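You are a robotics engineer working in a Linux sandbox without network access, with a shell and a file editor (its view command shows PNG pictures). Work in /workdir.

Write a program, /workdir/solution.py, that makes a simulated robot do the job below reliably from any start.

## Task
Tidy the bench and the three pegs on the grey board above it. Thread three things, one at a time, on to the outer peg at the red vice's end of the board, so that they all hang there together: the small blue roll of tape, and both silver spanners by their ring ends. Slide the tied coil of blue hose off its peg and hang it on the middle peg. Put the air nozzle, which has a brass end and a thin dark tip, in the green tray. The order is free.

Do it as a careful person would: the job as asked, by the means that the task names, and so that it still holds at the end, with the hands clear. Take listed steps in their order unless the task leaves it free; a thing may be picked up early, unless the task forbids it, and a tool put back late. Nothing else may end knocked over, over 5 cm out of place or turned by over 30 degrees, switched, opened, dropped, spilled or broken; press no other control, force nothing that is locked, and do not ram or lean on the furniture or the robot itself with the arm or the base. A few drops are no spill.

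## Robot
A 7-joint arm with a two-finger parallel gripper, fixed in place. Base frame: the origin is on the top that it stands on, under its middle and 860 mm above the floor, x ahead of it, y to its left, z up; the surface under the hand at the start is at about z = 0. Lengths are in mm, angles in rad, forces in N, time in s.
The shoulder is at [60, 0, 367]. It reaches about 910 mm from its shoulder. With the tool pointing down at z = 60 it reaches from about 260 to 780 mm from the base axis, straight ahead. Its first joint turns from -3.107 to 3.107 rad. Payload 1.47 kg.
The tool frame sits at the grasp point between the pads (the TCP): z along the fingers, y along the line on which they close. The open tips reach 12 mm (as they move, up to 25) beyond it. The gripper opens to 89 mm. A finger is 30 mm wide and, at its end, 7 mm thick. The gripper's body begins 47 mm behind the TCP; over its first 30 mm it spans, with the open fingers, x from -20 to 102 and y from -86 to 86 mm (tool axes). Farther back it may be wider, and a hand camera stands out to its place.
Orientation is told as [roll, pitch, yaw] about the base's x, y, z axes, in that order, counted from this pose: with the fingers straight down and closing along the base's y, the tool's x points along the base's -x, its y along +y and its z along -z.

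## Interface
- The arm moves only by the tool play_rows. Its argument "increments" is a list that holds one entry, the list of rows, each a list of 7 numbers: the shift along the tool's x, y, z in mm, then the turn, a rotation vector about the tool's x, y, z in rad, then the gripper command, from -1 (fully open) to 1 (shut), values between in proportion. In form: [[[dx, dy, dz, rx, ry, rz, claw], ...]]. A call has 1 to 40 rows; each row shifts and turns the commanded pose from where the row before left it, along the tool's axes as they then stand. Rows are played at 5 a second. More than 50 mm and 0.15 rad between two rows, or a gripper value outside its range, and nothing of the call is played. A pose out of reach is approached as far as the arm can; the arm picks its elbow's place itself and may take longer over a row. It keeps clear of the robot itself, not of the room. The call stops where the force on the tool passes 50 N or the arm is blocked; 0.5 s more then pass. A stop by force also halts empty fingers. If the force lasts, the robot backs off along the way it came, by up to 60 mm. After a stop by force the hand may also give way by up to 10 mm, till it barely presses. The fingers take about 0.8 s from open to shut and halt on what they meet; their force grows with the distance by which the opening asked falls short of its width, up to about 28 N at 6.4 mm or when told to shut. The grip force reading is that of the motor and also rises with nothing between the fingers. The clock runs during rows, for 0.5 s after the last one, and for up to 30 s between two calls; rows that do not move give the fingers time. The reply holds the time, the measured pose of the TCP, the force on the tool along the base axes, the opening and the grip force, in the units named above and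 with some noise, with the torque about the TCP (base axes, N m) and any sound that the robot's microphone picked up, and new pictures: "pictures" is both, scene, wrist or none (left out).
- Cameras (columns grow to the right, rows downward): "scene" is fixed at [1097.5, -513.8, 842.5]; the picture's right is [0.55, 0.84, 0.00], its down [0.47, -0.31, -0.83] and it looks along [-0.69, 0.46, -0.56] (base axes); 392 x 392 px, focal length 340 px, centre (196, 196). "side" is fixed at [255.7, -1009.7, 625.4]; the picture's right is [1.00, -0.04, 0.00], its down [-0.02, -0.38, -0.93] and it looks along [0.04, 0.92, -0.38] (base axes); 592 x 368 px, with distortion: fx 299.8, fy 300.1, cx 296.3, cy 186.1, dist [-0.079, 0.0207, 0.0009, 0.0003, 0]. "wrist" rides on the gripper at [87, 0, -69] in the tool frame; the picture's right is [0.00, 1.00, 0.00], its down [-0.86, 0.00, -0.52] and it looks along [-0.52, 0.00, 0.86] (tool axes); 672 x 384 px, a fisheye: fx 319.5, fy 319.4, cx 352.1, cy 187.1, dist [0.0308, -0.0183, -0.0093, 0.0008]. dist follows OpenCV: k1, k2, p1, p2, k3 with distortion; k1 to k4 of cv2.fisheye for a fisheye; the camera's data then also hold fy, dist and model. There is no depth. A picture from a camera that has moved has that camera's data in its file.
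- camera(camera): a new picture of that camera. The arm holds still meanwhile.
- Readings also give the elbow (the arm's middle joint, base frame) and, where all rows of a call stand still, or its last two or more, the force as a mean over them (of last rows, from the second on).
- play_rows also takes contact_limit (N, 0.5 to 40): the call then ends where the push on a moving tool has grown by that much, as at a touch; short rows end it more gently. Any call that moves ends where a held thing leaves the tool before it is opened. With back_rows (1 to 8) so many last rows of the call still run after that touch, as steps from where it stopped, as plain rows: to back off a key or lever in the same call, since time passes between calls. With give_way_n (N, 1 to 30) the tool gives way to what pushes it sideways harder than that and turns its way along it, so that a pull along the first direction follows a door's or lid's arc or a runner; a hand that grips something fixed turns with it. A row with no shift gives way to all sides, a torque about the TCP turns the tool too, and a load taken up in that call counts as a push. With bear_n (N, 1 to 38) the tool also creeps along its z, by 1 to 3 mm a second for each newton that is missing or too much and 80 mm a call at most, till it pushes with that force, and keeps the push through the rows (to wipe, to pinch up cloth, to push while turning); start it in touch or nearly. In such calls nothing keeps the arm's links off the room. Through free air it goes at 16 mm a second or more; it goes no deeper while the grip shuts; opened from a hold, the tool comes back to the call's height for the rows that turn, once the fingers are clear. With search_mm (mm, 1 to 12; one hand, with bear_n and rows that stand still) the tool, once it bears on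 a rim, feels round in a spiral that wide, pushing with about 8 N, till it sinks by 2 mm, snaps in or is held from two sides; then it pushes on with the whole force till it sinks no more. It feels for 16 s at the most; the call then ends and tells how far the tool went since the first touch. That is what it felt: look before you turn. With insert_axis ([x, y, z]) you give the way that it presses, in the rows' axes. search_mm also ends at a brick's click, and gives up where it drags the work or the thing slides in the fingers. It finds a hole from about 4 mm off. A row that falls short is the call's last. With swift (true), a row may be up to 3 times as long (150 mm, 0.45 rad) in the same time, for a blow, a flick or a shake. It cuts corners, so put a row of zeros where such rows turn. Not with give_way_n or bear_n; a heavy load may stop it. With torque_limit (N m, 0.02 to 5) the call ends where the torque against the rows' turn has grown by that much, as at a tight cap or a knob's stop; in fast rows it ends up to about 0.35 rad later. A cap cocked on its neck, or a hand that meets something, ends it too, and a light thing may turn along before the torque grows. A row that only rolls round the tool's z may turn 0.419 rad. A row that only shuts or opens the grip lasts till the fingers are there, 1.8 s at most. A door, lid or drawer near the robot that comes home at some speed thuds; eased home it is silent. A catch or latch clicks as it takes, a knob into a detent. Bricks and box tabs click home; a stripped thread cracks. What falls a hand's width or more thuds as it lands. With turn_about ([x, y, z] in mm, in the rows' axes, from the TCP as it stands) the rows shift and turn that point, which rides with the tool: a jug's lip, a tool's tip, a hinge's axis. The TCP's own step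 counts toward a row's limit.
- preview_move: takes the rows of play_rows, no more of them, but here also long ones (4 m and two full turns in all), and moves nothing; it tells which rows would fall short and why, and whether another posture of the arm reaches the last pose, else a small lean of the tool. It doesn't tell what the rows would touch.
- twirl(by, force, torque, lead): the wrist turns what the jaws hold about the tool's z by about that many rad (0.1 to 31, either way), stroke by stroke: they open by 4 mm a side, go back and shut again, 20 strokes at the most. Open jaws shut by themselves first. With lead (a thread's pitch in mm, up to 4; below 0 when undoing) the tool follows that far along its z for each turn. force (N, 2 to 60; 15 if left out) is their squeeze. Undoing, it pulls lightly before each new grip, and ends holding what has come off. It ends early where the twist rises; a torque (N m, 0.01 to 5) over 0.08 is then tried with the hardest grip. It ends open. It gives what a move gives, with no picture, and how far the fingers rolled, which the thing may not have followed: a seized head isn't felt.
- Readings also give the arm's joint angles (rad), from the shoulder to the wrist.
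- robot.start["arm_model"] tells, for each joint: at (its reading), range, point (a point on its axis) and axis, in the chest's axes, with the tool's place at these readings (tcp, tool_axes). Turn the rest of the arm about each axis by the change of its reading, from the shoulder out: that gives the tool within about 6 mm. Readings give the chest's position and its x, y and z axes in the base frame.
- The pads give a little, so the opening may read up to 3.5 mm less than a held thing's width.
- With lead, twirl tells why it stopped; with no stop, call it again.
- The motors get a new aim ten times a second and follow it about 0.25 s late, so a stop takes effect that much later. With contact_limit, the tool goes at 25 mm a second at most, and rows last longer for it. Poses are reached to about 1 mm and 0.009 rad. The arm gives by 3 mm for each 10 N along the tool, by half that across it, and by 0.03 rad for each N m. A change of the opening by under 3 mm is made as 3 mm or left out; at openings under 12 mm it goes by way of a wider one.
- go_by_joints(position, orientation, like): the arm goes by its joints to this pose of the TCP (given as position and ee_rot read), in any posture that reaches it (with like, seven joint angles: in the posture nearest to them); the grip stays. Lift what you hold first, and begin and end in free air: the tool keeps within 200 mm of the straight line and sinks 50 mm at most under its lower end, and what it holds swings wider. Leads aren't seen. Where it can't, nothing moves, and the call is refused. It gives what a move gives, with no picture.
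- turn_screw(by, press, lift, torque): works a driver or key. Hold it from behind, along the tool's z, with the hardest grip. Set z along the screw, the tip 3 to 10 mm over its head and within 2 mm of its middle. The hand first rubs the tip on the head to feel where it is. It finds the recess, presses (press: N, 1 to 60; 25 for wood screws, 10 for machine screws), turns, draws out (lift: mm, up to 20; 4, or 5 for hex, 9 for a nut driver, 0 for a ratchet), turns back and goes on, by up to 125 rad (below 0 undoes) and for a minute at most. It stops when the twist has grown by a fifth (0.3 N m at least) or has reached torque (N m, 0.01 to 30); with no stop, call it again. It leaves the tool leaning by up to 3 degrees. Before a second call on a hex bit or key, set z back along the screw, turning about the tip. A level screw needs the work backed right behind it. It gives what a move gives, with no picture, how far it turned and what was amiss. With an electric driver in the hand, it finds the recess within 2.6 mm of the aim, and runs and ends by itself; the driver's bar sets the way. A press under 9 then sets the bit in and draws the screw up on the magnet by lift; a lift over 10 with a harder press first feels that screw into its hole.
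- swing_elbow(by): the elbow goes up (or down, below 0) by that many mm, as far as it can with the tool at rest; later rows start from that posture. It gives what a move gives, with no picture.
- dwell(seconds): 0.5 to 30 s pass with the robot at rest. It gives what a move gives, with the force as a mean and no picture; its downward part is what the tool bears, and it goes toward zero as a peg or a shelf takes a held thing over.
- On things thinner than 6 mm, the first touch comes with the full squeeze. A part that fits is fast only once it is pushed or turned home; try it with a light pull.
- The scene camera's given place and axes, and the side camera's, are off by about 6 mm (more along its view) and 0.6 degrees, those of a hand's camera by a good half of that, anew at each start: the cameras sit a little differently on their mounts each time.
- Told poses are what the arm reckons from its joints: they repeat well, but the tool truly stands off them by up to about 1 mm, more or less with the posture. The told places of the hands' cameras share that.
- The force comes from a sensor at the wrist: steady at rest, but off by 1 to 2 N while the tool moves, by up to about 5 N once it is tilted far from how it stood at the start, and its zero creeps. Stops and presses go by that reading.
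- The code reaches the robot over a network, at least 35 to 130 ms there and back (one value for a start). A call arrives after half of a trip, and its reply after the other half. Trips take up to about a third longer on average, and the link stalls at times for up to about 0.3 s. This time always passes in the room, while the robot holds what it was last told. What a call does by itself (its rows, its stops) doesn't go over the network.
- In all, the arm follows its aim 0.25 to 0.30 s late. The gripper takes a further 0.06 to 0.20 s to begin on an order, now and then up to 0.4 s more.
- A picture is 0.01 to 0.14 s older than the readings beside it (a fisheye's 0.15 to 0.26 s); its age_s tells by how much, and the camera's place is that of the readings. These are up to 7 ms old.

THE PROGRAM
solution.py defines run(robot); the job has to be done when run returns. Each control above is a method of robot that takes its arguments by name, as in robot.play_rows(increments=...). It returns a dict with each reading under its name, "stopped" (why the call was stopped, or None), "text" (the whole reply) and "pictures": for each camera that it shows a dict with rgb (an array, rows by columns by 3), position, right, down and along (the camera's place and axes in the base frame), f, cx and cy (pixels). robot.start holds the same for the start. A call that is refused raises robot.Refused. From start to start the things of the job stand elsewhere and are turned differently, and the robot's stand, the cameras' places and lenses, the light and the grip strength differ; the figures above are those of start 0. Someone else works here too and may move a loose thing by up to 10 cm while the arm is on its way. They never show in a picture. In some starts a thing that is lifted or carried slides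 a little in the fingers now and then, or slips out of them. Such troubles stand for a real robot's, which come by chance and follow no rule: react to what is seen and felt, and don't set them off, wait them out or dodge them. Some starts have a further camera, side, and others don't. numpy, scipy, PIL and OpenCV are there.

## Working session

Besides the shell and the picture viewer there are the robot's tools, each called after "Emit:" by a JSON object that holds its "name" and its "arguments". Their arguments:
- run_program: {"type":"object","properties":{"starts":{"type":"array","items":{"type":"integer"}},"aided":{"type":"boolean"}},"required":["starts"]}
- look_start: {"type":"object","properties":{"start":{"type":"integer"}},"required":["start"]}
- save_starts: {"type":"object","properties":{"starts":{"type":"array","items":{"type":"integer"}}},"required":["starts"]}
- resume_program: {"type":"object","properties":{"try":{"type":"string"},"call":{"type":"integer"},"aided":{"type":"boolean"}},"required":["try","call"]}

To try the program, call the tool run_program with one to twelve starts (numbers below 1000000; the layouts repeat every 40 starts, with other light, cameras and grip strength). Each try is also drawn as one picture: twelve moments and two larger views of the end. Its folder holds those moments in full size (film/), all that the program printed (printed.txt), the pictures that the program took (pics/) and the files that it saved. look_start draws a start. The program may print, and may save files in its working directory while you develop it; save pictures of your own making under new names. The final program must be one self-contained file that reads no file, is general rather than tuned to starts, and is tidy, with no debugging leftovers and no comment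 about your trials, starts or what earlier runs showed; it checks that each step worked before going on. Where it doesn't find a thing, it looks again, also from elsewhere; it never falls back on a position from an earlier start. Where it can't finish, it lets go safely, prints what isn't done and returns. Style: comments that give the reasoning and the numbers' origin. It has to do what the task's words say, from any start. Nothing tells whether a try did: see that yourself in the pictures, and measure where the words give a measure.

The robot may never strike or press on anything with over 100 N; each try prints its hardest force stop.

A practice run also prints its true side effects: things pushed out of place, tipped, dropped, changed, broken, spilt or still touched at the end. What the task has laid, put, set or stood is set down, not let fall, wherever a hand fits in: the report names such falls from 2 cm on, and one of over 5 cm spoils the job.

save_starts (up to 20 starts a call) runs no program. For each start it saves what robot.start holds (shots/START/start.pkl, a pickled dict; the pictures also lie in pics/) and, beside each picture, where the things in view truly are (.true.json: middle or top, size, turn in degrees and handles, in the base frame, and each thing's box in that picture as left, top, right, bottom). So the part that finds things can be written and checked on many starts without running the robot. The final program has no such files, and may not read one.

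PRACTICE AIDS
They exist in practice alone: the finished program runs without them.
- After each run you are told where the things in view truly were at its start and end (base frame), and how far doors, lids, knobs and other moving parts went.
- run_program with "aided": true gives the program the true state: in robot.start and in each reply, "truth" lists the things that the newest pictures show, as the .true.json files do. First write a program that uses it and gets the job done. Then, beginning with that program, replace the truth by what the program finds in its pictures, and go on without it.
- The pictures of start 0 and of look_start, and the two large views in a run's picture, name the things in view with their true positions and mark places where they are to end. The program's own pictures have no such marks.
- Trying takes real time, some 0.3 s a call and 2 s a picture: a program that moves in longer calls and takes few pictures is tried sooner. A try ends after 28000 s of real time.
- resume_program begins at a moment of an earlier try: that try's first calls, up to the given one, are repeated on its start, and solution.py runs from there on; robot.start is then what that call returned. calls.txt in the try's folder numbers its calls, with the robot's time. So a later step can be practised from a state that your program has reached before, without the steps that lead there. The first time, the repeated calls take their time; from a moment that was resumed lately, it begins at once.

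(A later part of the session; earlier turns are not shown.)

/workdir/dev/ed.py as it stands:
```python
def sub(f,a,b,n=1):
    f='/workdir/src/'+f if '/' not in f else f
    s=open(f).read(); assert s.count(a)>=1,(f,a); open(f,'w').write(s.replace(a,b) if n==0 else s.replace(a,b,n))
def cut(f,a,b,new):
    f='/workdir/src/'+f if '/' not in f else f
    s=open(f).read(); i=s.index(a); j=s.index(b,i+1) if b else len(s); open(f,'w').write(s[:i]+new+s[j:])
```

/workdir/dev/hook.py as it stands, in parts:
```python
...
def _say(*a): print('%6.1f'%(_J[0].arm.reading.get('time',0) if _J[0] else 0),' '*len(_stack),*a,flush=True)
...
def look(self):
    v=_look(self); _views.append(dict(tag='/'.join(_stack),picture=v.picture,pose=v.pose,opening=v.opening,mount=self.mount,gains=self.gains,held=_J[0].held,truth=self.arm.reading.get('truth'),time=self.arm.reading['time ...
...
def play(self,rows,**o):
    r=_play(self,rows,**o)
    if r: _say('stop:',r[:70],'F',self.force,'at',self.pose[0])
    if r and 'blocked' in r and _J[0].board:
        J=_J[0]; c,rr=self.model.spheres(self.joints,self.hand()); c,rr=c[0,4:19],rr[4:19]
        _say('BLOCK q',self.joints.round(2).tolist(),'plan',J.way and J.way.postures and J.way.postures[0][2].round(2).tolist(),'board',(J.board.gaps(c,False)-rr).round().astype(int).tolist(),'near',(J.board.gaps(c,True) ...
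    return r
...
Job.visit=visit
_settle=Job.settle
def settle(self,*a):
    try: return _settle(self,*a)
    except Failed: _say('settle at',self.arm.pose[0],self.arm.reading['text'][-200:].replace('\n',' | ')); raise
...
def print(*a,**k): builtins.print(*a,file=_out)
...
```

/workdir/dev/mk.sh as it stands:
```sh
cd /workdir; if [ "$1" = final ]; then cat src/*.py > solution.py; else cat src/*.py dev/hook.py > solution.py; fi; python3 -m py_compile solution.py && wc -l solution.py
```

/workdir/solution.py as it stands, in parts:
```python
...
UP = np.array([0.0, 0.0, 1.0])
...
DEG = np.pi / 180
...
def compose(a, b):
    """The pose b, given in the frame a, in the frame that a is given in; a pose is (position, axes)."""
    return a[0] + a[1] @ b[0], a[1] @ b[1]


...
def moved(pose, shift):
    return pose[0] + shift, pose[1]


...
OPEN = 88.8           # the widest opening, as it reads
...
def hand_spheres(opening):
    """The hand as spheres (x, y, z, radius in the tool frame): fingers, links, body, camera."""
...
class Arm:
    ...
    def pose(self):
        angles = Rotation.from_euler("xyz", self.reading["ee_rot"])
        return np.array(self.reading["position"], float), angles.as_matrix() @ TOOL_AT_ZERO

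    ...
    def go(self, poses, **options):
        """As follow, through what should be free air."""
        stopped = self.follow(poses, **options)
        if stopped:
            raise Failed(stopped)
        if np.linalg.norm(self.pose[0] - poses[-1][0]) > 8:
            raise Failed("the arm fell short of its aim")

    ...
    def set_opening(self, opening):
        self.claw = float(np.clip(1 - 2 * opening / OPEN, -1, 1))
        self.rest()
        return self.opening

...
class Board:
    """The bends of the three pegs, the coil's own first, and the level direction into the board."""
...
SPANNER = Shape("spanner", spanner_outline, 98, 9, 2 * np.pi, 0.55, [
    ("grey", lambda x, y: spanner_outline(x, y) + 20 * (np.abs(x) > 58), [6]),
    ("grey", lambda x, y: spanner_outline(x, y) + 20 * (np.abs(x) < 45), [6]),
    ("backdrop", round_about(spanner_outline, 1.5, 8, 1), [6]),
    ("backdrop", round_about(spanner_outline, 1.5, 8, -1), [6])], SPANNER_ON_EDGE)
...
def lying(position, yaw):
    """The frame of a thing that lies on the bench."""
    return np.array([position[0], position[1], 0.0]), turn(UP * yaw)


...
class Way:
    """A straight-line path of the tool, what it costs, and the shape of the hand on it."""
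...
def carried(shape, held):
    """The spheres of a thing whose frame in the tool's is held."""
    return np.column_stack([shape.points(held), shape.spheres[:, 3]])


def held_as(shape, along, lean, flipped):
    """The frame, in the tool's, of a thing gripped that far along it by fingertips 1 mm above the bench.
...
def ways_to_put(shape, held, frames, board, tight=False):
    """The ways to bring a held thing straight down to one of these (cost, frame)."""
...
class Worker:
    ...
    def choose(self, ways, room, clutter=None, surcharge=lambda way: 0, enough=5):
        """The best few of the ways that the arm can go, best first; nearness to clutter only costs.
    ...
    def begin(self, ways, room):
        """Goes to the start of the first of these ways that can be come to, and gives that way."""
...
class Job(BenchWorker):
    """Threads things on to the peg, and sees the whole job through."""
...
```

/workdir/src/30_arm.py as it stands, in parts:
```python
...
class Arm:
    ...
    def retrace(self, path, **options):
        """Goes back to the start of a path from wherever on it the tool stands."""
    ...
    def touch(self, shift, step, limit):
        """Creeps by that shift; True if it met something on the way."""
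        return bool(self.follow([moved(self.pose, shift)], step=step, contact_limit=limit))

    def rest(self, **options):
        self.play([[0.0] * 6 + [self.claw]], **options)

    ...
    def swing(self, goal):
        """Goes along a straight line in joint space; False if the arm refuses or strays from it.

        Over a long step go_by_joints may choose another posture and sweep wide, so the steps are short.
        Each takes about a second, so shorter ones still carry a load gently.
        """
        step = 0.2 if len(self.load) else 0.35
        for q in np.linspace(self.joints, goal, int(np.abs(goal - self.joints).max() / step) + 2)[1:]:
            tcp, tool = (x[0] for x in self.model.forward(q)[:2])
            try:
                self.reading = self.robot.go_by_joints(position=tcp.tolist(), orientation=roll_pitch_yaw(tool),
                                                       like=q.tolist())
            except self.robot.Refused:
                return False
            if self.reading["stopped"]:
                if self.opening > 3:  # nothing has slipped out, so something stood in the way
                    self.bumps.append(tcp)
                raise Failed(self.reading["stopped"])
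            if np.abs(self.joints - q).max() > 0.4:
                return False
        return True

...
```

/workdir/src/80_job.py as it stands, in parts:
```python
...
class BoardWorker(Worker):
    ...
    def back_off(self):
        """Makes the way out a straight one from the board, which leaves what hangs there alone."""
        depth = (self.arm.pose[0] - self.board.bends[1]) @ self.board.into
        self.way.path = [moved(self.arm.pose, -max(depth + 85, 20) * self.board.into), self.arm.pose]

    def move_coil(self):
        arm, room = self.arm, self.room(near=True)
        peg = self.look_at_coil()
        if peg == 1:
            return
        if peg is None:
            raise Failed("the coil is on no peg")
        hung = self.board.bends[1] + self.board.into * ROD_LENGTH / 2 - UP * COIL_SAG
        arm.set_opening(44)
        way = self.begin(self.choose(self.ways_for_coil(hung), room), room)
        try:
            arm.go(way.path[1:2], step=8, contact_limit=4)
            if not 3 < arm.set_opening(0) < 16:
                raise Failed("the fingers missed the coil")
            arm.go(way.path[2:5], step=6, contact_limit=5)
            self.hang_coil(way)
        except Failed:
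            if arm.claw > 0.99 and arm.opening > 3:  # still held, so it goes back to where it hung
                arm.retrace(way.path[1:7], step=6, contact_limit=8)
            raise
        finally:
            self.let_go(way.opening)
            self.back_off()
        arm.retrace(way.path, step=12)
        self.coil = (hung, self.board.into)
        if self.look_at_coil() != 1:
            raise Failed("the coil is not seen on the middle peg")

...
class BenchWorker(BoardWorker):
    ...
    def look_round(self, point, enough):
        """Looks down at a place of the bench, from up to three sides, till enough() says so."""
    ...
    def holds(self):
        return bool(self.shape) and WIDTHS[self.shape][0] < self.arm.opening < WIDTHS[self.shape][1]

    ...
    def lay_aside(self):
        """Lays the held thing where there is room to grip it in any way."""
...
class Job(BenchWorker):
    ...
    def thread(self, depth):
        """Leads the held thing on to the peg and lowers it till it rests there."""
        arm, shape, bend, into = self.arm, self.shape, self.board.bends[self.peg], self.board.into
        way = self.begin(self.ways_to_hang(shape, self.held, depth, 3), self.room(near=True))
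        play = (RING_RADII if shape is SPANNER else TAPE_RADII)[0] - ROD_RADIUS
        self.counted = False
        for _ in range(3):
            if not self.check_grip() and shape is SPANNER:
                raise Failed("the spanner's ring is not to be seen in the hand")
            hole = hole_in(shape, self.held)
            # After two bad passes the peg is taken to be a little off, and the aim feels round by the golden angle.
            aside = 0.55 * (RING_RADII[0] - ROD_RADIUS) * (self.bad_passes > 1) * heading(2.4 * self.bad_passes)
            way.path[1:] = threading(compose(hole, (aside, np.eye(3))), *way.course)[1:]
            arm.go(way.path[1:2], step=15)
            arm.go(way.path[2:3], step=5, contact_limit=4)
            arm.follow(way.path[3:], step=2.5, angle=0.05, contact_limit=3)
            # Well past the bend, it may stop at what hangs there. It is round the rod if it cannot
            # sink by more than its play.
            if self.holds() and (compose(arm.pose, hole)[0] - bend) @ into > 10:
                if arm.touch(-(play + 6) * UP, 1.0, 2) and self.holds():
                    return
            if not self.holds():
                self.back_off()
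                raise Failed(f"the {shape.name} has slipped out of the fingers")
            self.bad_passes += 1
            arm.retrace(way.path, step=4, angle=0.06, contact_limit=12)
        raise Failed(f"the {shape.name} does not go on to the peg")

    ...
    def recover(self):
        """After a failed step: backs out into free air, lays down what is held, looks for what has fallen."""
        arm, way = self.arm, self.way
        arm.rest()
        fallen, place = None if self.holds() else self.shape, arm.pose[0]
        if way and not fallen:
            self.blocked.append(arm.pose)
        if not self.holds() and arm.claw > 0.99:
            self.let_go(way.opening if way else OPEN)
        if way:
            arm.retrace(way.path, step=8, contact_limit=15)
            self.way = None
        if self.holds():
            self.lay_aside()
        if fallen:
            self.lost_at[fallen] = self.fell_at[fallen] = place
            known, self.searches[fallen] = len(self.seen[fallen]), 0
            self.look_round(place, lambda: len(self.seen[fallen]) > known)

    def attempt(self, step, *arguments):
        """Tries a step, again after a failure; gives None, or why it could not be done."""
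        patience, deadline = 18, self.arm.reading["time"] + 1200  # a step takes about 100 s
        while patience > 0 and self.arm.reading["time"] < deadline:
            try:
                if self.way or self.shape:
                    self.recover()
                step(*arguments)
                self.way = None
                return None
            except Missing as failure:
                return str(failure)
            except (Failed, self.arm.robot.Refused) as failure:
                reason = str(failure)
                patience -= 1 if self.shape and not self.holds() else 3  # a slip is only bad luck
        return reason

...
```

Emit:
{"name": "resume_program", "arguments": {"try": "051_start1015", "call": 289}}

```text
start 1015: the program ran to its end; ended at 539 s after 6 calls; force stops 0; side effects: spanner was dropped, not set down; picture: runs/053_start1015/film.png
truly, at the start (base frame, mm): insulating tape middle [289.0, 12.0, 10.0], turned 151.0 degrees; right peg top [520.0, 580.0, 463.0], turned 0.0 degrees; spanner middle [262.0, 118.0, 4.0], turned -15.0 degrees; spanner middle [424.0, 158.0, 4.0], turned -118.0 degrees; tied hose coil middle [200.0, 582.0, 405.0], turned 0.0 degrees; middle peg top [360.0, 580.0, 463.0], turned 0.0 degrees; brass air nozzle middle [538.0, 353.0, 7.0], turned 11.0 degrees; green pass tray middle [665.0, 14.0, 15.0], turned 116.0 degrees
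truly, at the end (base frame, mm): insulating tape middle [289.0, 12.0, 10.0], turned 151.0 degrees; right peg top [520.0, 580.0, 463.0], turned 0.0 degrees; spanner middle [582.0, 276.0, 4.0], turned 132.0 degrees; spanner middle [424.0, 158.0, 4.0], turned -118.0 degrees; tied hose coil middle [360.0, 586.0, 405.0], turned -6.0 degrees; middle peg top [360.0, 580.0, 463.0], turned 0.0 degrees; brass air nozzle middle [671.0, 7.0, 11.0], turned -20.0 degrees; green pass tray middle [665.0, 14.0, 15.0], turned 116.0 degrees; gauge plunger middle [390.0, 350.0, 125.0], slid to -0.0 (shut 0.0, open 40.0)
truly, parts that move: gauge plunger slides from 0 (shut) to 40 (open) mm: -0 at the start, -0 to -0 on the way, -0 at the end; hand valve lever turns from -20 (shut) to 20 (open) degrees: -20 at the start, -20 to -20 on the way, -20 at the end; vice jaw slides from 0 (shut) to 80 (open) mm: -0 at the start, -0 to -0 on the way, -0 at the end; red air valve lever turns from 90 (shut) to 0 (open) degrees: 0 at the start, 0 to 0 on the way, 0 at the end; test cylinder rod slides from 0 (shut) to 60 (open) mm: 0 at the start, 0 to 0 on the way, 0 at the end; throttle knob turns from -90 (shut) to 90 (open) degrees: 90 at the start, 90 to 90 on the way, 90 at the end; blue release sleeve slides from 0 (shut) to 5 (open) mm: -0 at the start, -0 to -0 on the way, -0 at the end; vice screw bar turns from 0 (shut) to 200 (open) degrees: -0 at the start, -0 to -0 on the way, -0 at the end
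: [519.2, 354.9, 462.0]
ee_rot: [3.126, 1.311, 1.548]
force: [3.1, 0.8, -1.2]
mean force: [3.1, 0.99, -1.25]
ft_torque: [0.11, -0.1, 0.48]
width: 5.6
finger_force: 3.8
joint angles: [-0.737, 0.487, 1.127, 2.094, 1.691, 1.218, -2.464]
elbow: [208.0, -69.8, 615.0]
joints allow a turn about the tool's z of: [5.411, -0.524]
chest position: [-0.1, 0.2, 366.9]
chest axes: [[1.0, 0.0, 0.0], [0.0, 1.0, 0.0], [0.0, 0.0, 1.0]]
['stopped', 'text', 'time', 'position', 'ee_rot', 'force', 'mean force', 'ft_torque', 'width', 'finger_force', 'joint angles', 'elbow', "joints allow a turn about the tool's z of", 'chest position', 'chest axes', 'pictures', 'arm_model']
[3.1, 0.9, -1.3] 5.6 None None
[3.1, 1.0, -1.1] 5.6 None None
time: 536.0
position: [519.2, 354.9, 462.0]
ee_rot: [3.126, 1.311, 1.547]
force: [3.4, 1.0, -0.5]
mean force: [3.13, 0.93, -0.66]
ft_torque: [0.12, -0.11, 0.51]
width: 30.8
finger_force: 0.0
joint angles: [-0.737, 0.487, 1.127, 2.094, 1.691, 1.218, -2.464]
elbow: [208.0, -69.8, 615.0]
joints allow a turn about the tool's z of: [5.411, -0.524]
chest position: [-0.1, 0.2, 366.9]
chest axes: [[1.0, 0.0, 0.0], [0.0, 1.0, 0.0], [0.0, 0.0, 1.0]]
heard: thud
[3.2, 1.0, -0.5] 30.8 e: 0.1
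joint angles: [-0.737, 0.487, 1.127, 2.094, 1.691, 1.218, -2.464]
elbow: [208.0, -69.8, 615.0]
chest position: [-0.1, 0.2, 366.9]
chest axes: [[1.0, 0.0, 0.0], [0.0, 1.0, 0.0], [0.0, 0.0, 1.0]]
```

```bash
cd /workdir && ls dev/final_051.py && diff -rq src dev/src_051; grep pegs runs/052_start1015/log.txt | tail -1 | cut -c1-200
cat > dev/wedge.py <<'EOF'

# ---- probe: carry a spanner that is wedged in the links down to the bench
def run(robot):
    J=Job(robot); arm=J.arm; P=builtins.print
    J.board=Board([[200,549.5,460],[360,549.5,460],[520,549.5,460]],np.array([0,1.,0]))
    J.shape,J.held=SPANNER,held_as(SPANNER,20,0,0); arm.claw=1.0; arm.load=carried(SPANNER,J.held)
    room=J.room(low=True)
    def say(t): P(t,arm.pose[0],arm.opening,arm.reading['finger_force'],arm.force,arm.reading.get('heard'))
    way=J.begin(J.choose(ways_to_put(SPANNER,J.held,[(0,lying([500,110],y*DEG)) for y in (45,90,135,225,270)],J.board),room),room)
    J.eye.look(); say('top')
    arm.go(way.path[1:2],step=10,contact_limit=5)
    P('early',J.settle(way.path[2:])); J.eye.look(); say('down')
    for o in (4,8,12,16,20,25,30):
        arm.set_opening(o); J.eye.look(); say('open %d'%o)
    arm.go(way.path[-2::-1],step=15); J.eye.look(); say('up')
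EOF
cat src/*.py dev/hook.py dev/wedge.py > solution.py
```

```text
dev/final_051.py
  69.2    pegs [[359.0, 550.1, 459.9], [519.3, 549.7, 460.0]] 89.9 mount [-2.3  1.4 -0.8] [0.41, -0.16, -0.22] [[0.2, 0.3, 0.4, 0.5, 0.1, 1.0], [0.3, 0.7, 0.3, 0.4, 0.3, 0.6, 0.1, 0.2, 0.4]]
```

Emit:
{"name": "resume_program", "arguments": {"try": "051_start1015", "call": 289}}

```text
start 1015: the program crashed; ended at 532 s after 0 calls; force stops 0; side effects: spanner is still touched; picture: runs/054_start1015/film.png
truly, at the start (base frame, mm): insulating tape middle [289.0, 12.0, 10.0], turned 151.0 degrees; right peg top [520.0, 580.0, 463.0], turned 0.0 degrees; spanner middle [262.0, 118.0, 4.0], turned -15.0 degrees; spanner middle [424.0, 158.0, 4.0], turned -118.0 degrees; tied hose coil middle [200.0, 582.0, 405.0], turned 0.0 degrees; middle peg top [360.0, 580.0, 463.0], turned 0.0 degrees; brass air nozzle middle [538.0, 353.0, 7.0], turned 11.0 degrees; green pass tray middle [665.0, 14.0, 15.0], turned 116.0 degrees
truly, at the end (base frame, mm): insulating tape middle [289.0, 12.0, 10.0], turned 151.0 degrees; right peg top [520.0, 580.0, 463.0], turned 0.0 degrees; spanner middle [519.0, 355.0, 399.0], turned 90.0 degrees; spanner middle [424.0, 158.0, 4.0], turned -118.0 degrees; tied hose coil middle [360.0, 586.0, 405.0], turned -6.0 degrees; middle peg top [360.0, 580.0, 463.0], turned 0.0 degrees; brass air nozzle middle [671.0, 7.0, 11.0], turned -20.0 degrees; green pass tray middle [665.0, 14.0, 15.0], turned 116.0 degrees; gauge plunger middle [390.0, 350.0, 125.0], slid to -0.0 (shut 0.0, open 40.0)
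truly, parts that move: gauge plunger slides from 0 (shut) to 40 (open) mm: -0 at the start, -0 to -0 on the way, -0 at the end
Traceback (most recent call last):
  File "solution.py", line 2170, in run
    J.board=Board([[200,549.5,460],[360,549.5,460],[520,549.5,460]],np.array([0,1.,0]))
            ~~~~~^^^^^^^^^^^^^^^^^^^^^^^^^^^^^^^^^^^^^^^^^^^^^^^^^^^^^^^^^^^^^^^^^^^^^^
  File "solution.py", line 745, in __init__
    self.across = np.cross(into, UP) * np.sign(np.cross(into, UP) @ (bends[-1] - bends[0]))
                                                                     ~~~~~~~~~~^~~~~~~~~~
TypeError: unsupported operand type(s) for -: 'list' and 'list'
```

```bash
cd /workdir && sed -i 's/Board(\[\[200,549.5,460\],\[360,549.5,460\],\[520,549.5,460\]\],/Board(np.array([[200,549.5,460],[360,549.5,460],[520,549.5,460]]),/' dev/wedge.py && cat src/*.py dev/hook.py dev/wedge.py > solution.py
```

```text
(no output)
```

Emit:
{"name": "resume_program", "arguments": {"try": "051_start1015", "call": 289}}

```text
start 1015: the program ran to its end; ended at 578 s after 29 calls; force stops 0; side effects: none; picture: runs/055_start1015/film.png
truly, at the start (base frame, mm): insulating tape middle [289.0, 12.0, 10.0], turned 151.0 degrees; right peg top [520.0, 580.0, 463.0], turned 0.0 degrees; spanner middle [262.0, 118.0, 4.0], turned -15.0 degrees; spanner middle [424.0, 158.0, 4.0], turned -118.0 degrees; tied hose coil middle [200.0, 582.0, 405.0], turned 0.0 degrees; middle peg top [360.0, 580.0, 463.0], turned 0.0 degrees; brass air nozzle middle [538.0, 353.0, 7.0], turned 11.0 degrees; green pass tray middle [665.0, 14.0, 15.0], turned 116.0 degrees
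truly, at the end (base frame, mm): insulating tape middle [289.0, 12.0, 10.0], turned 151.0 degrees; right peg top [520.0, 580.0, 463.0], turned 0.0 degrees; spanner middle [520.0, 86.0, 4.0], turned -44.0 degrees; spanner middle [424.0, 158.0, 4.0], turned -118.0 degrees; tied hose coil middle [360.0, 586.0, 405.0], turned -6.0 degrees; middle peg top [360.0, 580.0, 463.0], turned 0.0 degrees; brass air nozzle middle [671.0, 7.0, 11.0], turned -20.0 degrees; green pass tray middle [665.0, 14.0, 15.0], turned 116.0 degrees; gauge plunger middle [390.0, 350.0, 125.0], slid to -0.0 (shut 0.0, open 40.0); steel setting disc middle [261.0, 250.0, 5.0], turned 0.0 degrees; blue rag middle [744.0, 199.0, 3.0], its own corners [[695.0, 140.0, 1.0], [700.0, 139.0, 3.0], [701.0, 141.0, 5.0], [696.0, 144.0, 6.0]], 27% lying open
truly, parts that move: gauge plunger slides from 0 (shut) to 40 (open) mm: -0 at the start, -0 to -0 on the way, -0 at the end; throttle knob turns from -90 (shut) to 90 (open) degrees: 90 at the start, 90 to 90 on the way, 90 at the end
top [486.  124.6 317.6] 5.6 3.4 [ 0.3  0.  -1.1] None
early -1.4653846153846146
down [486.7 124.7  25.1] 5.6 4.2 [0.3 0.3 0.2] None
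open 4 [486.6 124.7  24.8] 5.6 26.1 [ 0.2  0.1 -0.9] None
open 8 [486.9 124.8  25.2] 7.9 0.7 [-0.1 -0.2  0.2] None
open 12 [486.9 124.8  25.4] 12.1 0.1 [ 0.3 -0.2  0.5] None
open 16 [486.9 124.8  25.4] 16.0 0.0 [ 0.1 -0.2  0. ] None
open 20 [486.9 124.8  25.4] 20.0 0.1 [ 0.1  0.2 -0.3] None
open 25 [486.9 124.8  25.3] 25.2 0.2 [ 0.4 -0.1 -0.5] None
open 30 [486.9 124.8  25.2] 30.1 0.1 [ 0.4  0.  -0.5] None
up [485.4 125.4 317.4] 30.1 0.1 [ 0.2 -0.1 -0.4] None
```

```bash
cd /workdir && cat > dev/e.py <<'EOF'
exec(open('/workdir/dev/ed.py').read())
sub('30_arm.py','''                if self.opening > 3:  # nothing has slipped out, so something stood in the way
''','''                if "left the tool" not in self.reading["stopped"]:  # so something stood in the way
''')
sub('80_job.py','''            if self.holds() and (compose(arm.pose, hole)[0] - bend) @ into > 10:
                if arm.touch(-(play + 6) * UP, 1.0, 2) and self.holds():
                    return
            if not self.holds():
                self.back_off()
''','''            reached = (compose(arm.pose, hole)[0] - bend) @ into
            if self.holds() and reached > 10 and arm.touch(-(play + 6) * UP, 1.0, 2) and self.holds():
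                return
            if not self.holds():
                if reached > -8:  # the tip is through the hole, so the peg may have it now
                    arm.set_opening(way.opening)
                self.back_off()
''')
cut('80_job.py','''        arm.rest()
        fallen, place = None''','''    def attempt(''','''        arm.rest()
        slipped = None if self.holds() else self.shape
        # What slides out of the pads may wedge itself in the links behind them, which keeps the fingers ajar.
        in_hand = self.shape and arm.claw > 0.99 and arm.opening > 2
        if way and not slipped:
            self.blocked.append(arm.pose)
        if not in_hand and (slipped or arm.claw > 0.99):
            self.let_go(way.opening if way else OPEN)
        place = arm.pose[0]
        if way:
            arm.retrace(way.path, step=8, contact_limit=15)
            self.way = None
        if in_hand:
            self.lay_aside()
            place = arm.pose[0]
        if slipped:
            self.lost_at[slipped] = self.fell_at[slipped] = place
            known, self.searches[slipped] = len(self.seen[slipped]), 0
            self.look_round(place, lambda: len(self.seen[slipped]) > known)

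''')
sub('/workdir/dev/hook.py','''    if r: _say('stop:',''','''    if self.reading.get('heard'): _say('HEARD',self.reading['heard'])
    if r: _say('stop:',''')
sub('/workdir/dev/hook.py','''    finally:
        if np.abs(self.joints-goal)''','''    finally:
        if self.reading.get('heard'): _say('HEARD',self.reading['heard'])
        if np.abs(self.joints-goal)''')
sub('/workdir/dev/hook.py','''_settle=Job.settle''','''_lg=Job.let_go
def let_go(self,o):
    if self.shape and not self.holds(): _say('LETGO',self.shape.name,'w',self.arm.opening,'at',self.arm.pose[0],'z',self.arm.pose[1][:,2]*100)
    f=self.arm.force; _lg(self,o)
Job.let_go=let_go
_settle=Job.settle''')
EOF
python3 dev/e.py && cat > dev/wedge.py <<'EOF'

# ---- probe: the real recovery from a wedged spanner, then the rest of the job
def _probe(robot):
    J=Job(robot); arm=J.arm
    J.board=Board(np.array([[198.7,550.5,460],[359,550.1,459.9],[519.3,549.7,460]]),np.array([0,1.,0])); J.peg=2
    J.eye.mount=np.array([-2.3,1.4,-0.8,0.41*DEG,-0.16*DEG,-0.22*DEG])
    J.shape,J.held=SPANNER,held_as(SPANNER,20,0,0); arm.claw=1.0; arm.load=carried(SPANNER,J.held)
    J.bench.free_places=lambda r: np.array([[500,110,3.]])
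    J.clutter=lambda without=None: None
    J.way=Way(0,[arm.pose,moved(arm.pose,[0,50,0])],hand_spheres(27),opening=31)
    J.recover(); del J.bench.free_places, J.clutter
    J.attempt(J.survey,lambda: len(J.seen[SPANNER])>1)
    print(J.attempt(J.hang,SPANNER,1))
_run=_probe
EOF
cat src/*.py dev/hook.py dev/wedge.py > solution.py; grep -c "ring is not to be seen" runs/04[47]_*/log.txt runs/050_*/log.txt | grep -v ':0'; sed -n '/def recover/,/def attempt/p' src/80_job.py
```

```text
runs/044_start215/log.txt:2
runs/044_start219/log.txt:2
    def recover(self):
        """After a failed step: backs out into free air, lays down what is held, looks for what has fallen."""
        arm, way = self.arm, self.way
        arm.rest()
        slipped = None if self.holds() else self.shape
        # What slides out of the pads may wedge itself in the links behind them, which keeps the fingers ajar.
        in_hand = self.shape and arm.claw > 0.99 and arm.opening > 2
        if way and not slipped:
            self.blocked.append(arm.pose)
        if not in_hand and (slipped or arm.claw > 0.99):
            self.let_go(way.opening if way else OPEN)
        place = arm.pose[0]
        if way:
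            arm.retrace(way.path, step=8, contact_limit=15)
            self.way = None
        if in_hand:
            self.lay_aside()
            place = arm.pose[0]
        if slipped:
            self.lost_at[slipped] = self.fell_at[slipped] = place
            known, self.searches[slipped] = len(self.seen[slipped]), 0
            self.look_round(place, lambda: len(self.seen[slipped]) > known)

    def attempt(self, step, *arguments):
```

Emit:
{"name": "resume_program", "arguments": {"try": "051_start1015", "call": 289}}

```text
start 1015: the program ran to its end; ended at 948 s after 201 calls; force stops 0; side effects: none; picture: runs/056_start1015/film.png
truly, at the start (base frame, mm): insulating tape middle [289.0, 12.0, 10.0], turned 151.0 degrees; right peg top [520.0, 580.0, 463.0], turned 0.0 degrees; spanner middle [262.0, 118.0, 4.0], turned -15.0 degrees; spanner middle [424.0, 158.0, 4.0], turned -118.0 degrees; tied hose coil middle [200.0, 582.0, 405.0], turned 0.0 degrees; middle peg top [360.0, 580.0, 463.0], turned 0.0 degrees; brass air nozzle middle [538.0, 353.0, 7.0], turned 11.0 degrees; green pass tray middle [665.0, 14.0, 15.0], turned 116.0 degrees
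truly, at the end (base frame, mm): insulating tape middle [289.0, 12.0, 10.0], turned 151.0 degrees; right peg top [520.0, 580.0, 463.0], turned 0.0 degrees; spanner middle [571.0, 370.0, 4.0], turned -107.0 degrees; spanner middle [521.0, 601.0, 380.0], turned -52.0 degrees; tied hose coil middle [360.0, 586.0, 405.0], turned -6.0 degrees; middle peg top [360.0, 580.0, 463.0], turned 0.0 degrees; brass air nozzle middle [671.0, 7.0, 11.0], turned -20.0 degrees; green pass tray middle [665.0, 14.0, 15.0], turned 116.0 degrees; gauge plunger middle [390.0, 350.0, 125.0], slid to -0.0 (shut 0.0, open 40.0); throttle knob middle [160.0, 385.0, 41.0], turned to 90.0 degrees (shut -90.0, open 90.0)
truly, parts that move: gauge plunger slides from 0 (shut) to 40 (open) mm: -0 at the start, -0 to -0 on the way, -0 at the end; throttle knob turns from -90 (shut) to 90 (open) degrees: 90 at the start, 90 to 90 on the way, 90 at the end; hand valve lever turns from -20 (shut) to 20 (open) degrees: -20 at the start, -20 to -20 on the way, -20 at the end; test cylinder rod slides from 0 (shut) to 60 (open) mm: 0 at the start, 0 to 0 on the way, 0 at the end; vice jaw slides from 0 (shut) to 80 (open) mm: -0 at the start, -0 to -0 on the way, -0 at the end
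 693.3    ! begin() Failed('the held thing left the tool; the commanded pose is now the measured one')
 823.0    ! begin() Failed('the held thing left the tool; the commanded pose is now the measured one')
 947.8  END views 22 cpu 93
```

```bash
cd /workdir && grep -E 'HEARD|LETGO|round| ! |lay_aside|settle' runs/056_start1015/log.txt | cut -c1-200; sh dev/mk.sh; awk 'length>120{print FILENAME": "FNR": "length}' src/*.py
```

```text
 533.3   > lay_aside()
 558.7    settle([[485.9 124.1  26.3]/135]) = -1.37 
 558.7    LETGO spanner w 5.9 at [486.3 123.9  24.9] z [  -0.4    0.1 -100. ]
 574.9   round [484.9 123.8 317.5] {'spanner': ['0.97 [424.9 159.8]/62', '0.92 [519.1  88.1]/135'], 'tape': ['0.86 [290.2  12.6]/0'], 'nozzle': [], 'tray': ['0.79 [665.8  13. ]/116']}
 669.6    settle([[433.5 175.9  26.3]/61] 1.53) = 0.17 
 693.3    ! begin() Failed('the held thing left the tool; the commanded pose is now the measured one')
 693.3   ! thread(52.50) Failed('the held thing left the tool; the commanded pose is now the measured one')
 693.3  ! hang(spanner 1) Failed('the held thing left the tool; the commanded pose is now the measured one')
 694.1   > lay_aside()
 719.7    settle([[467.  -18.7  26.3]/135]) = -1.97 
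 719.7    LETGO spanner w 4.9 at [467.7 -18.1  24.3] z [   0.1    0.1 -100. ]
 763.5   round [467.5 -19.4 317.8] {'spanner': ['0.93 [519.   88.2]/134', '0.92 [524.5 -69.4]/139'], 'tape': ['0.88 [289.1  12.6]/0'], 'nozzle': ['0.90 [671.1   6.6]/160'], 'tray': ['0.85 [667.3  12.8
 803.8    settle([[504.9 101.   26.3]/135] 1.53) = 0.17 
 823.0     HEARD thud
 823.0    ! begin() Failed('the held thing left the tool; the commanded pose is now the measured one')
 823.0   ! thread(52.50) Failed('the held thing left the tool; the commanded pose is now the measured one')
 823.0  ! hang(spanner 1) Failed('the held thing left the tool; the commanded pose is now the measured one')
 823.3   LETGO spanner w 0.0 at [510.1 227.6 498. ] z [  2.7  98.5 -17. ]
 833.6   round [510.1 227.5 497.9] {'spanner': ['0.92 [524.5 -69.4]/139', '0.90 [571.6 372.6]/73'], 'tape': ['0.88 [289.1  12.6]/0'], 'nozzle': ['0.90 [671.1   6.6]/160'], 'tray': ['0.85 [667.3  12.8]
 872.4    settle([[508.5 -56.9  26.3]/139] 1.53) = 0.07 
2178 solution.py
```

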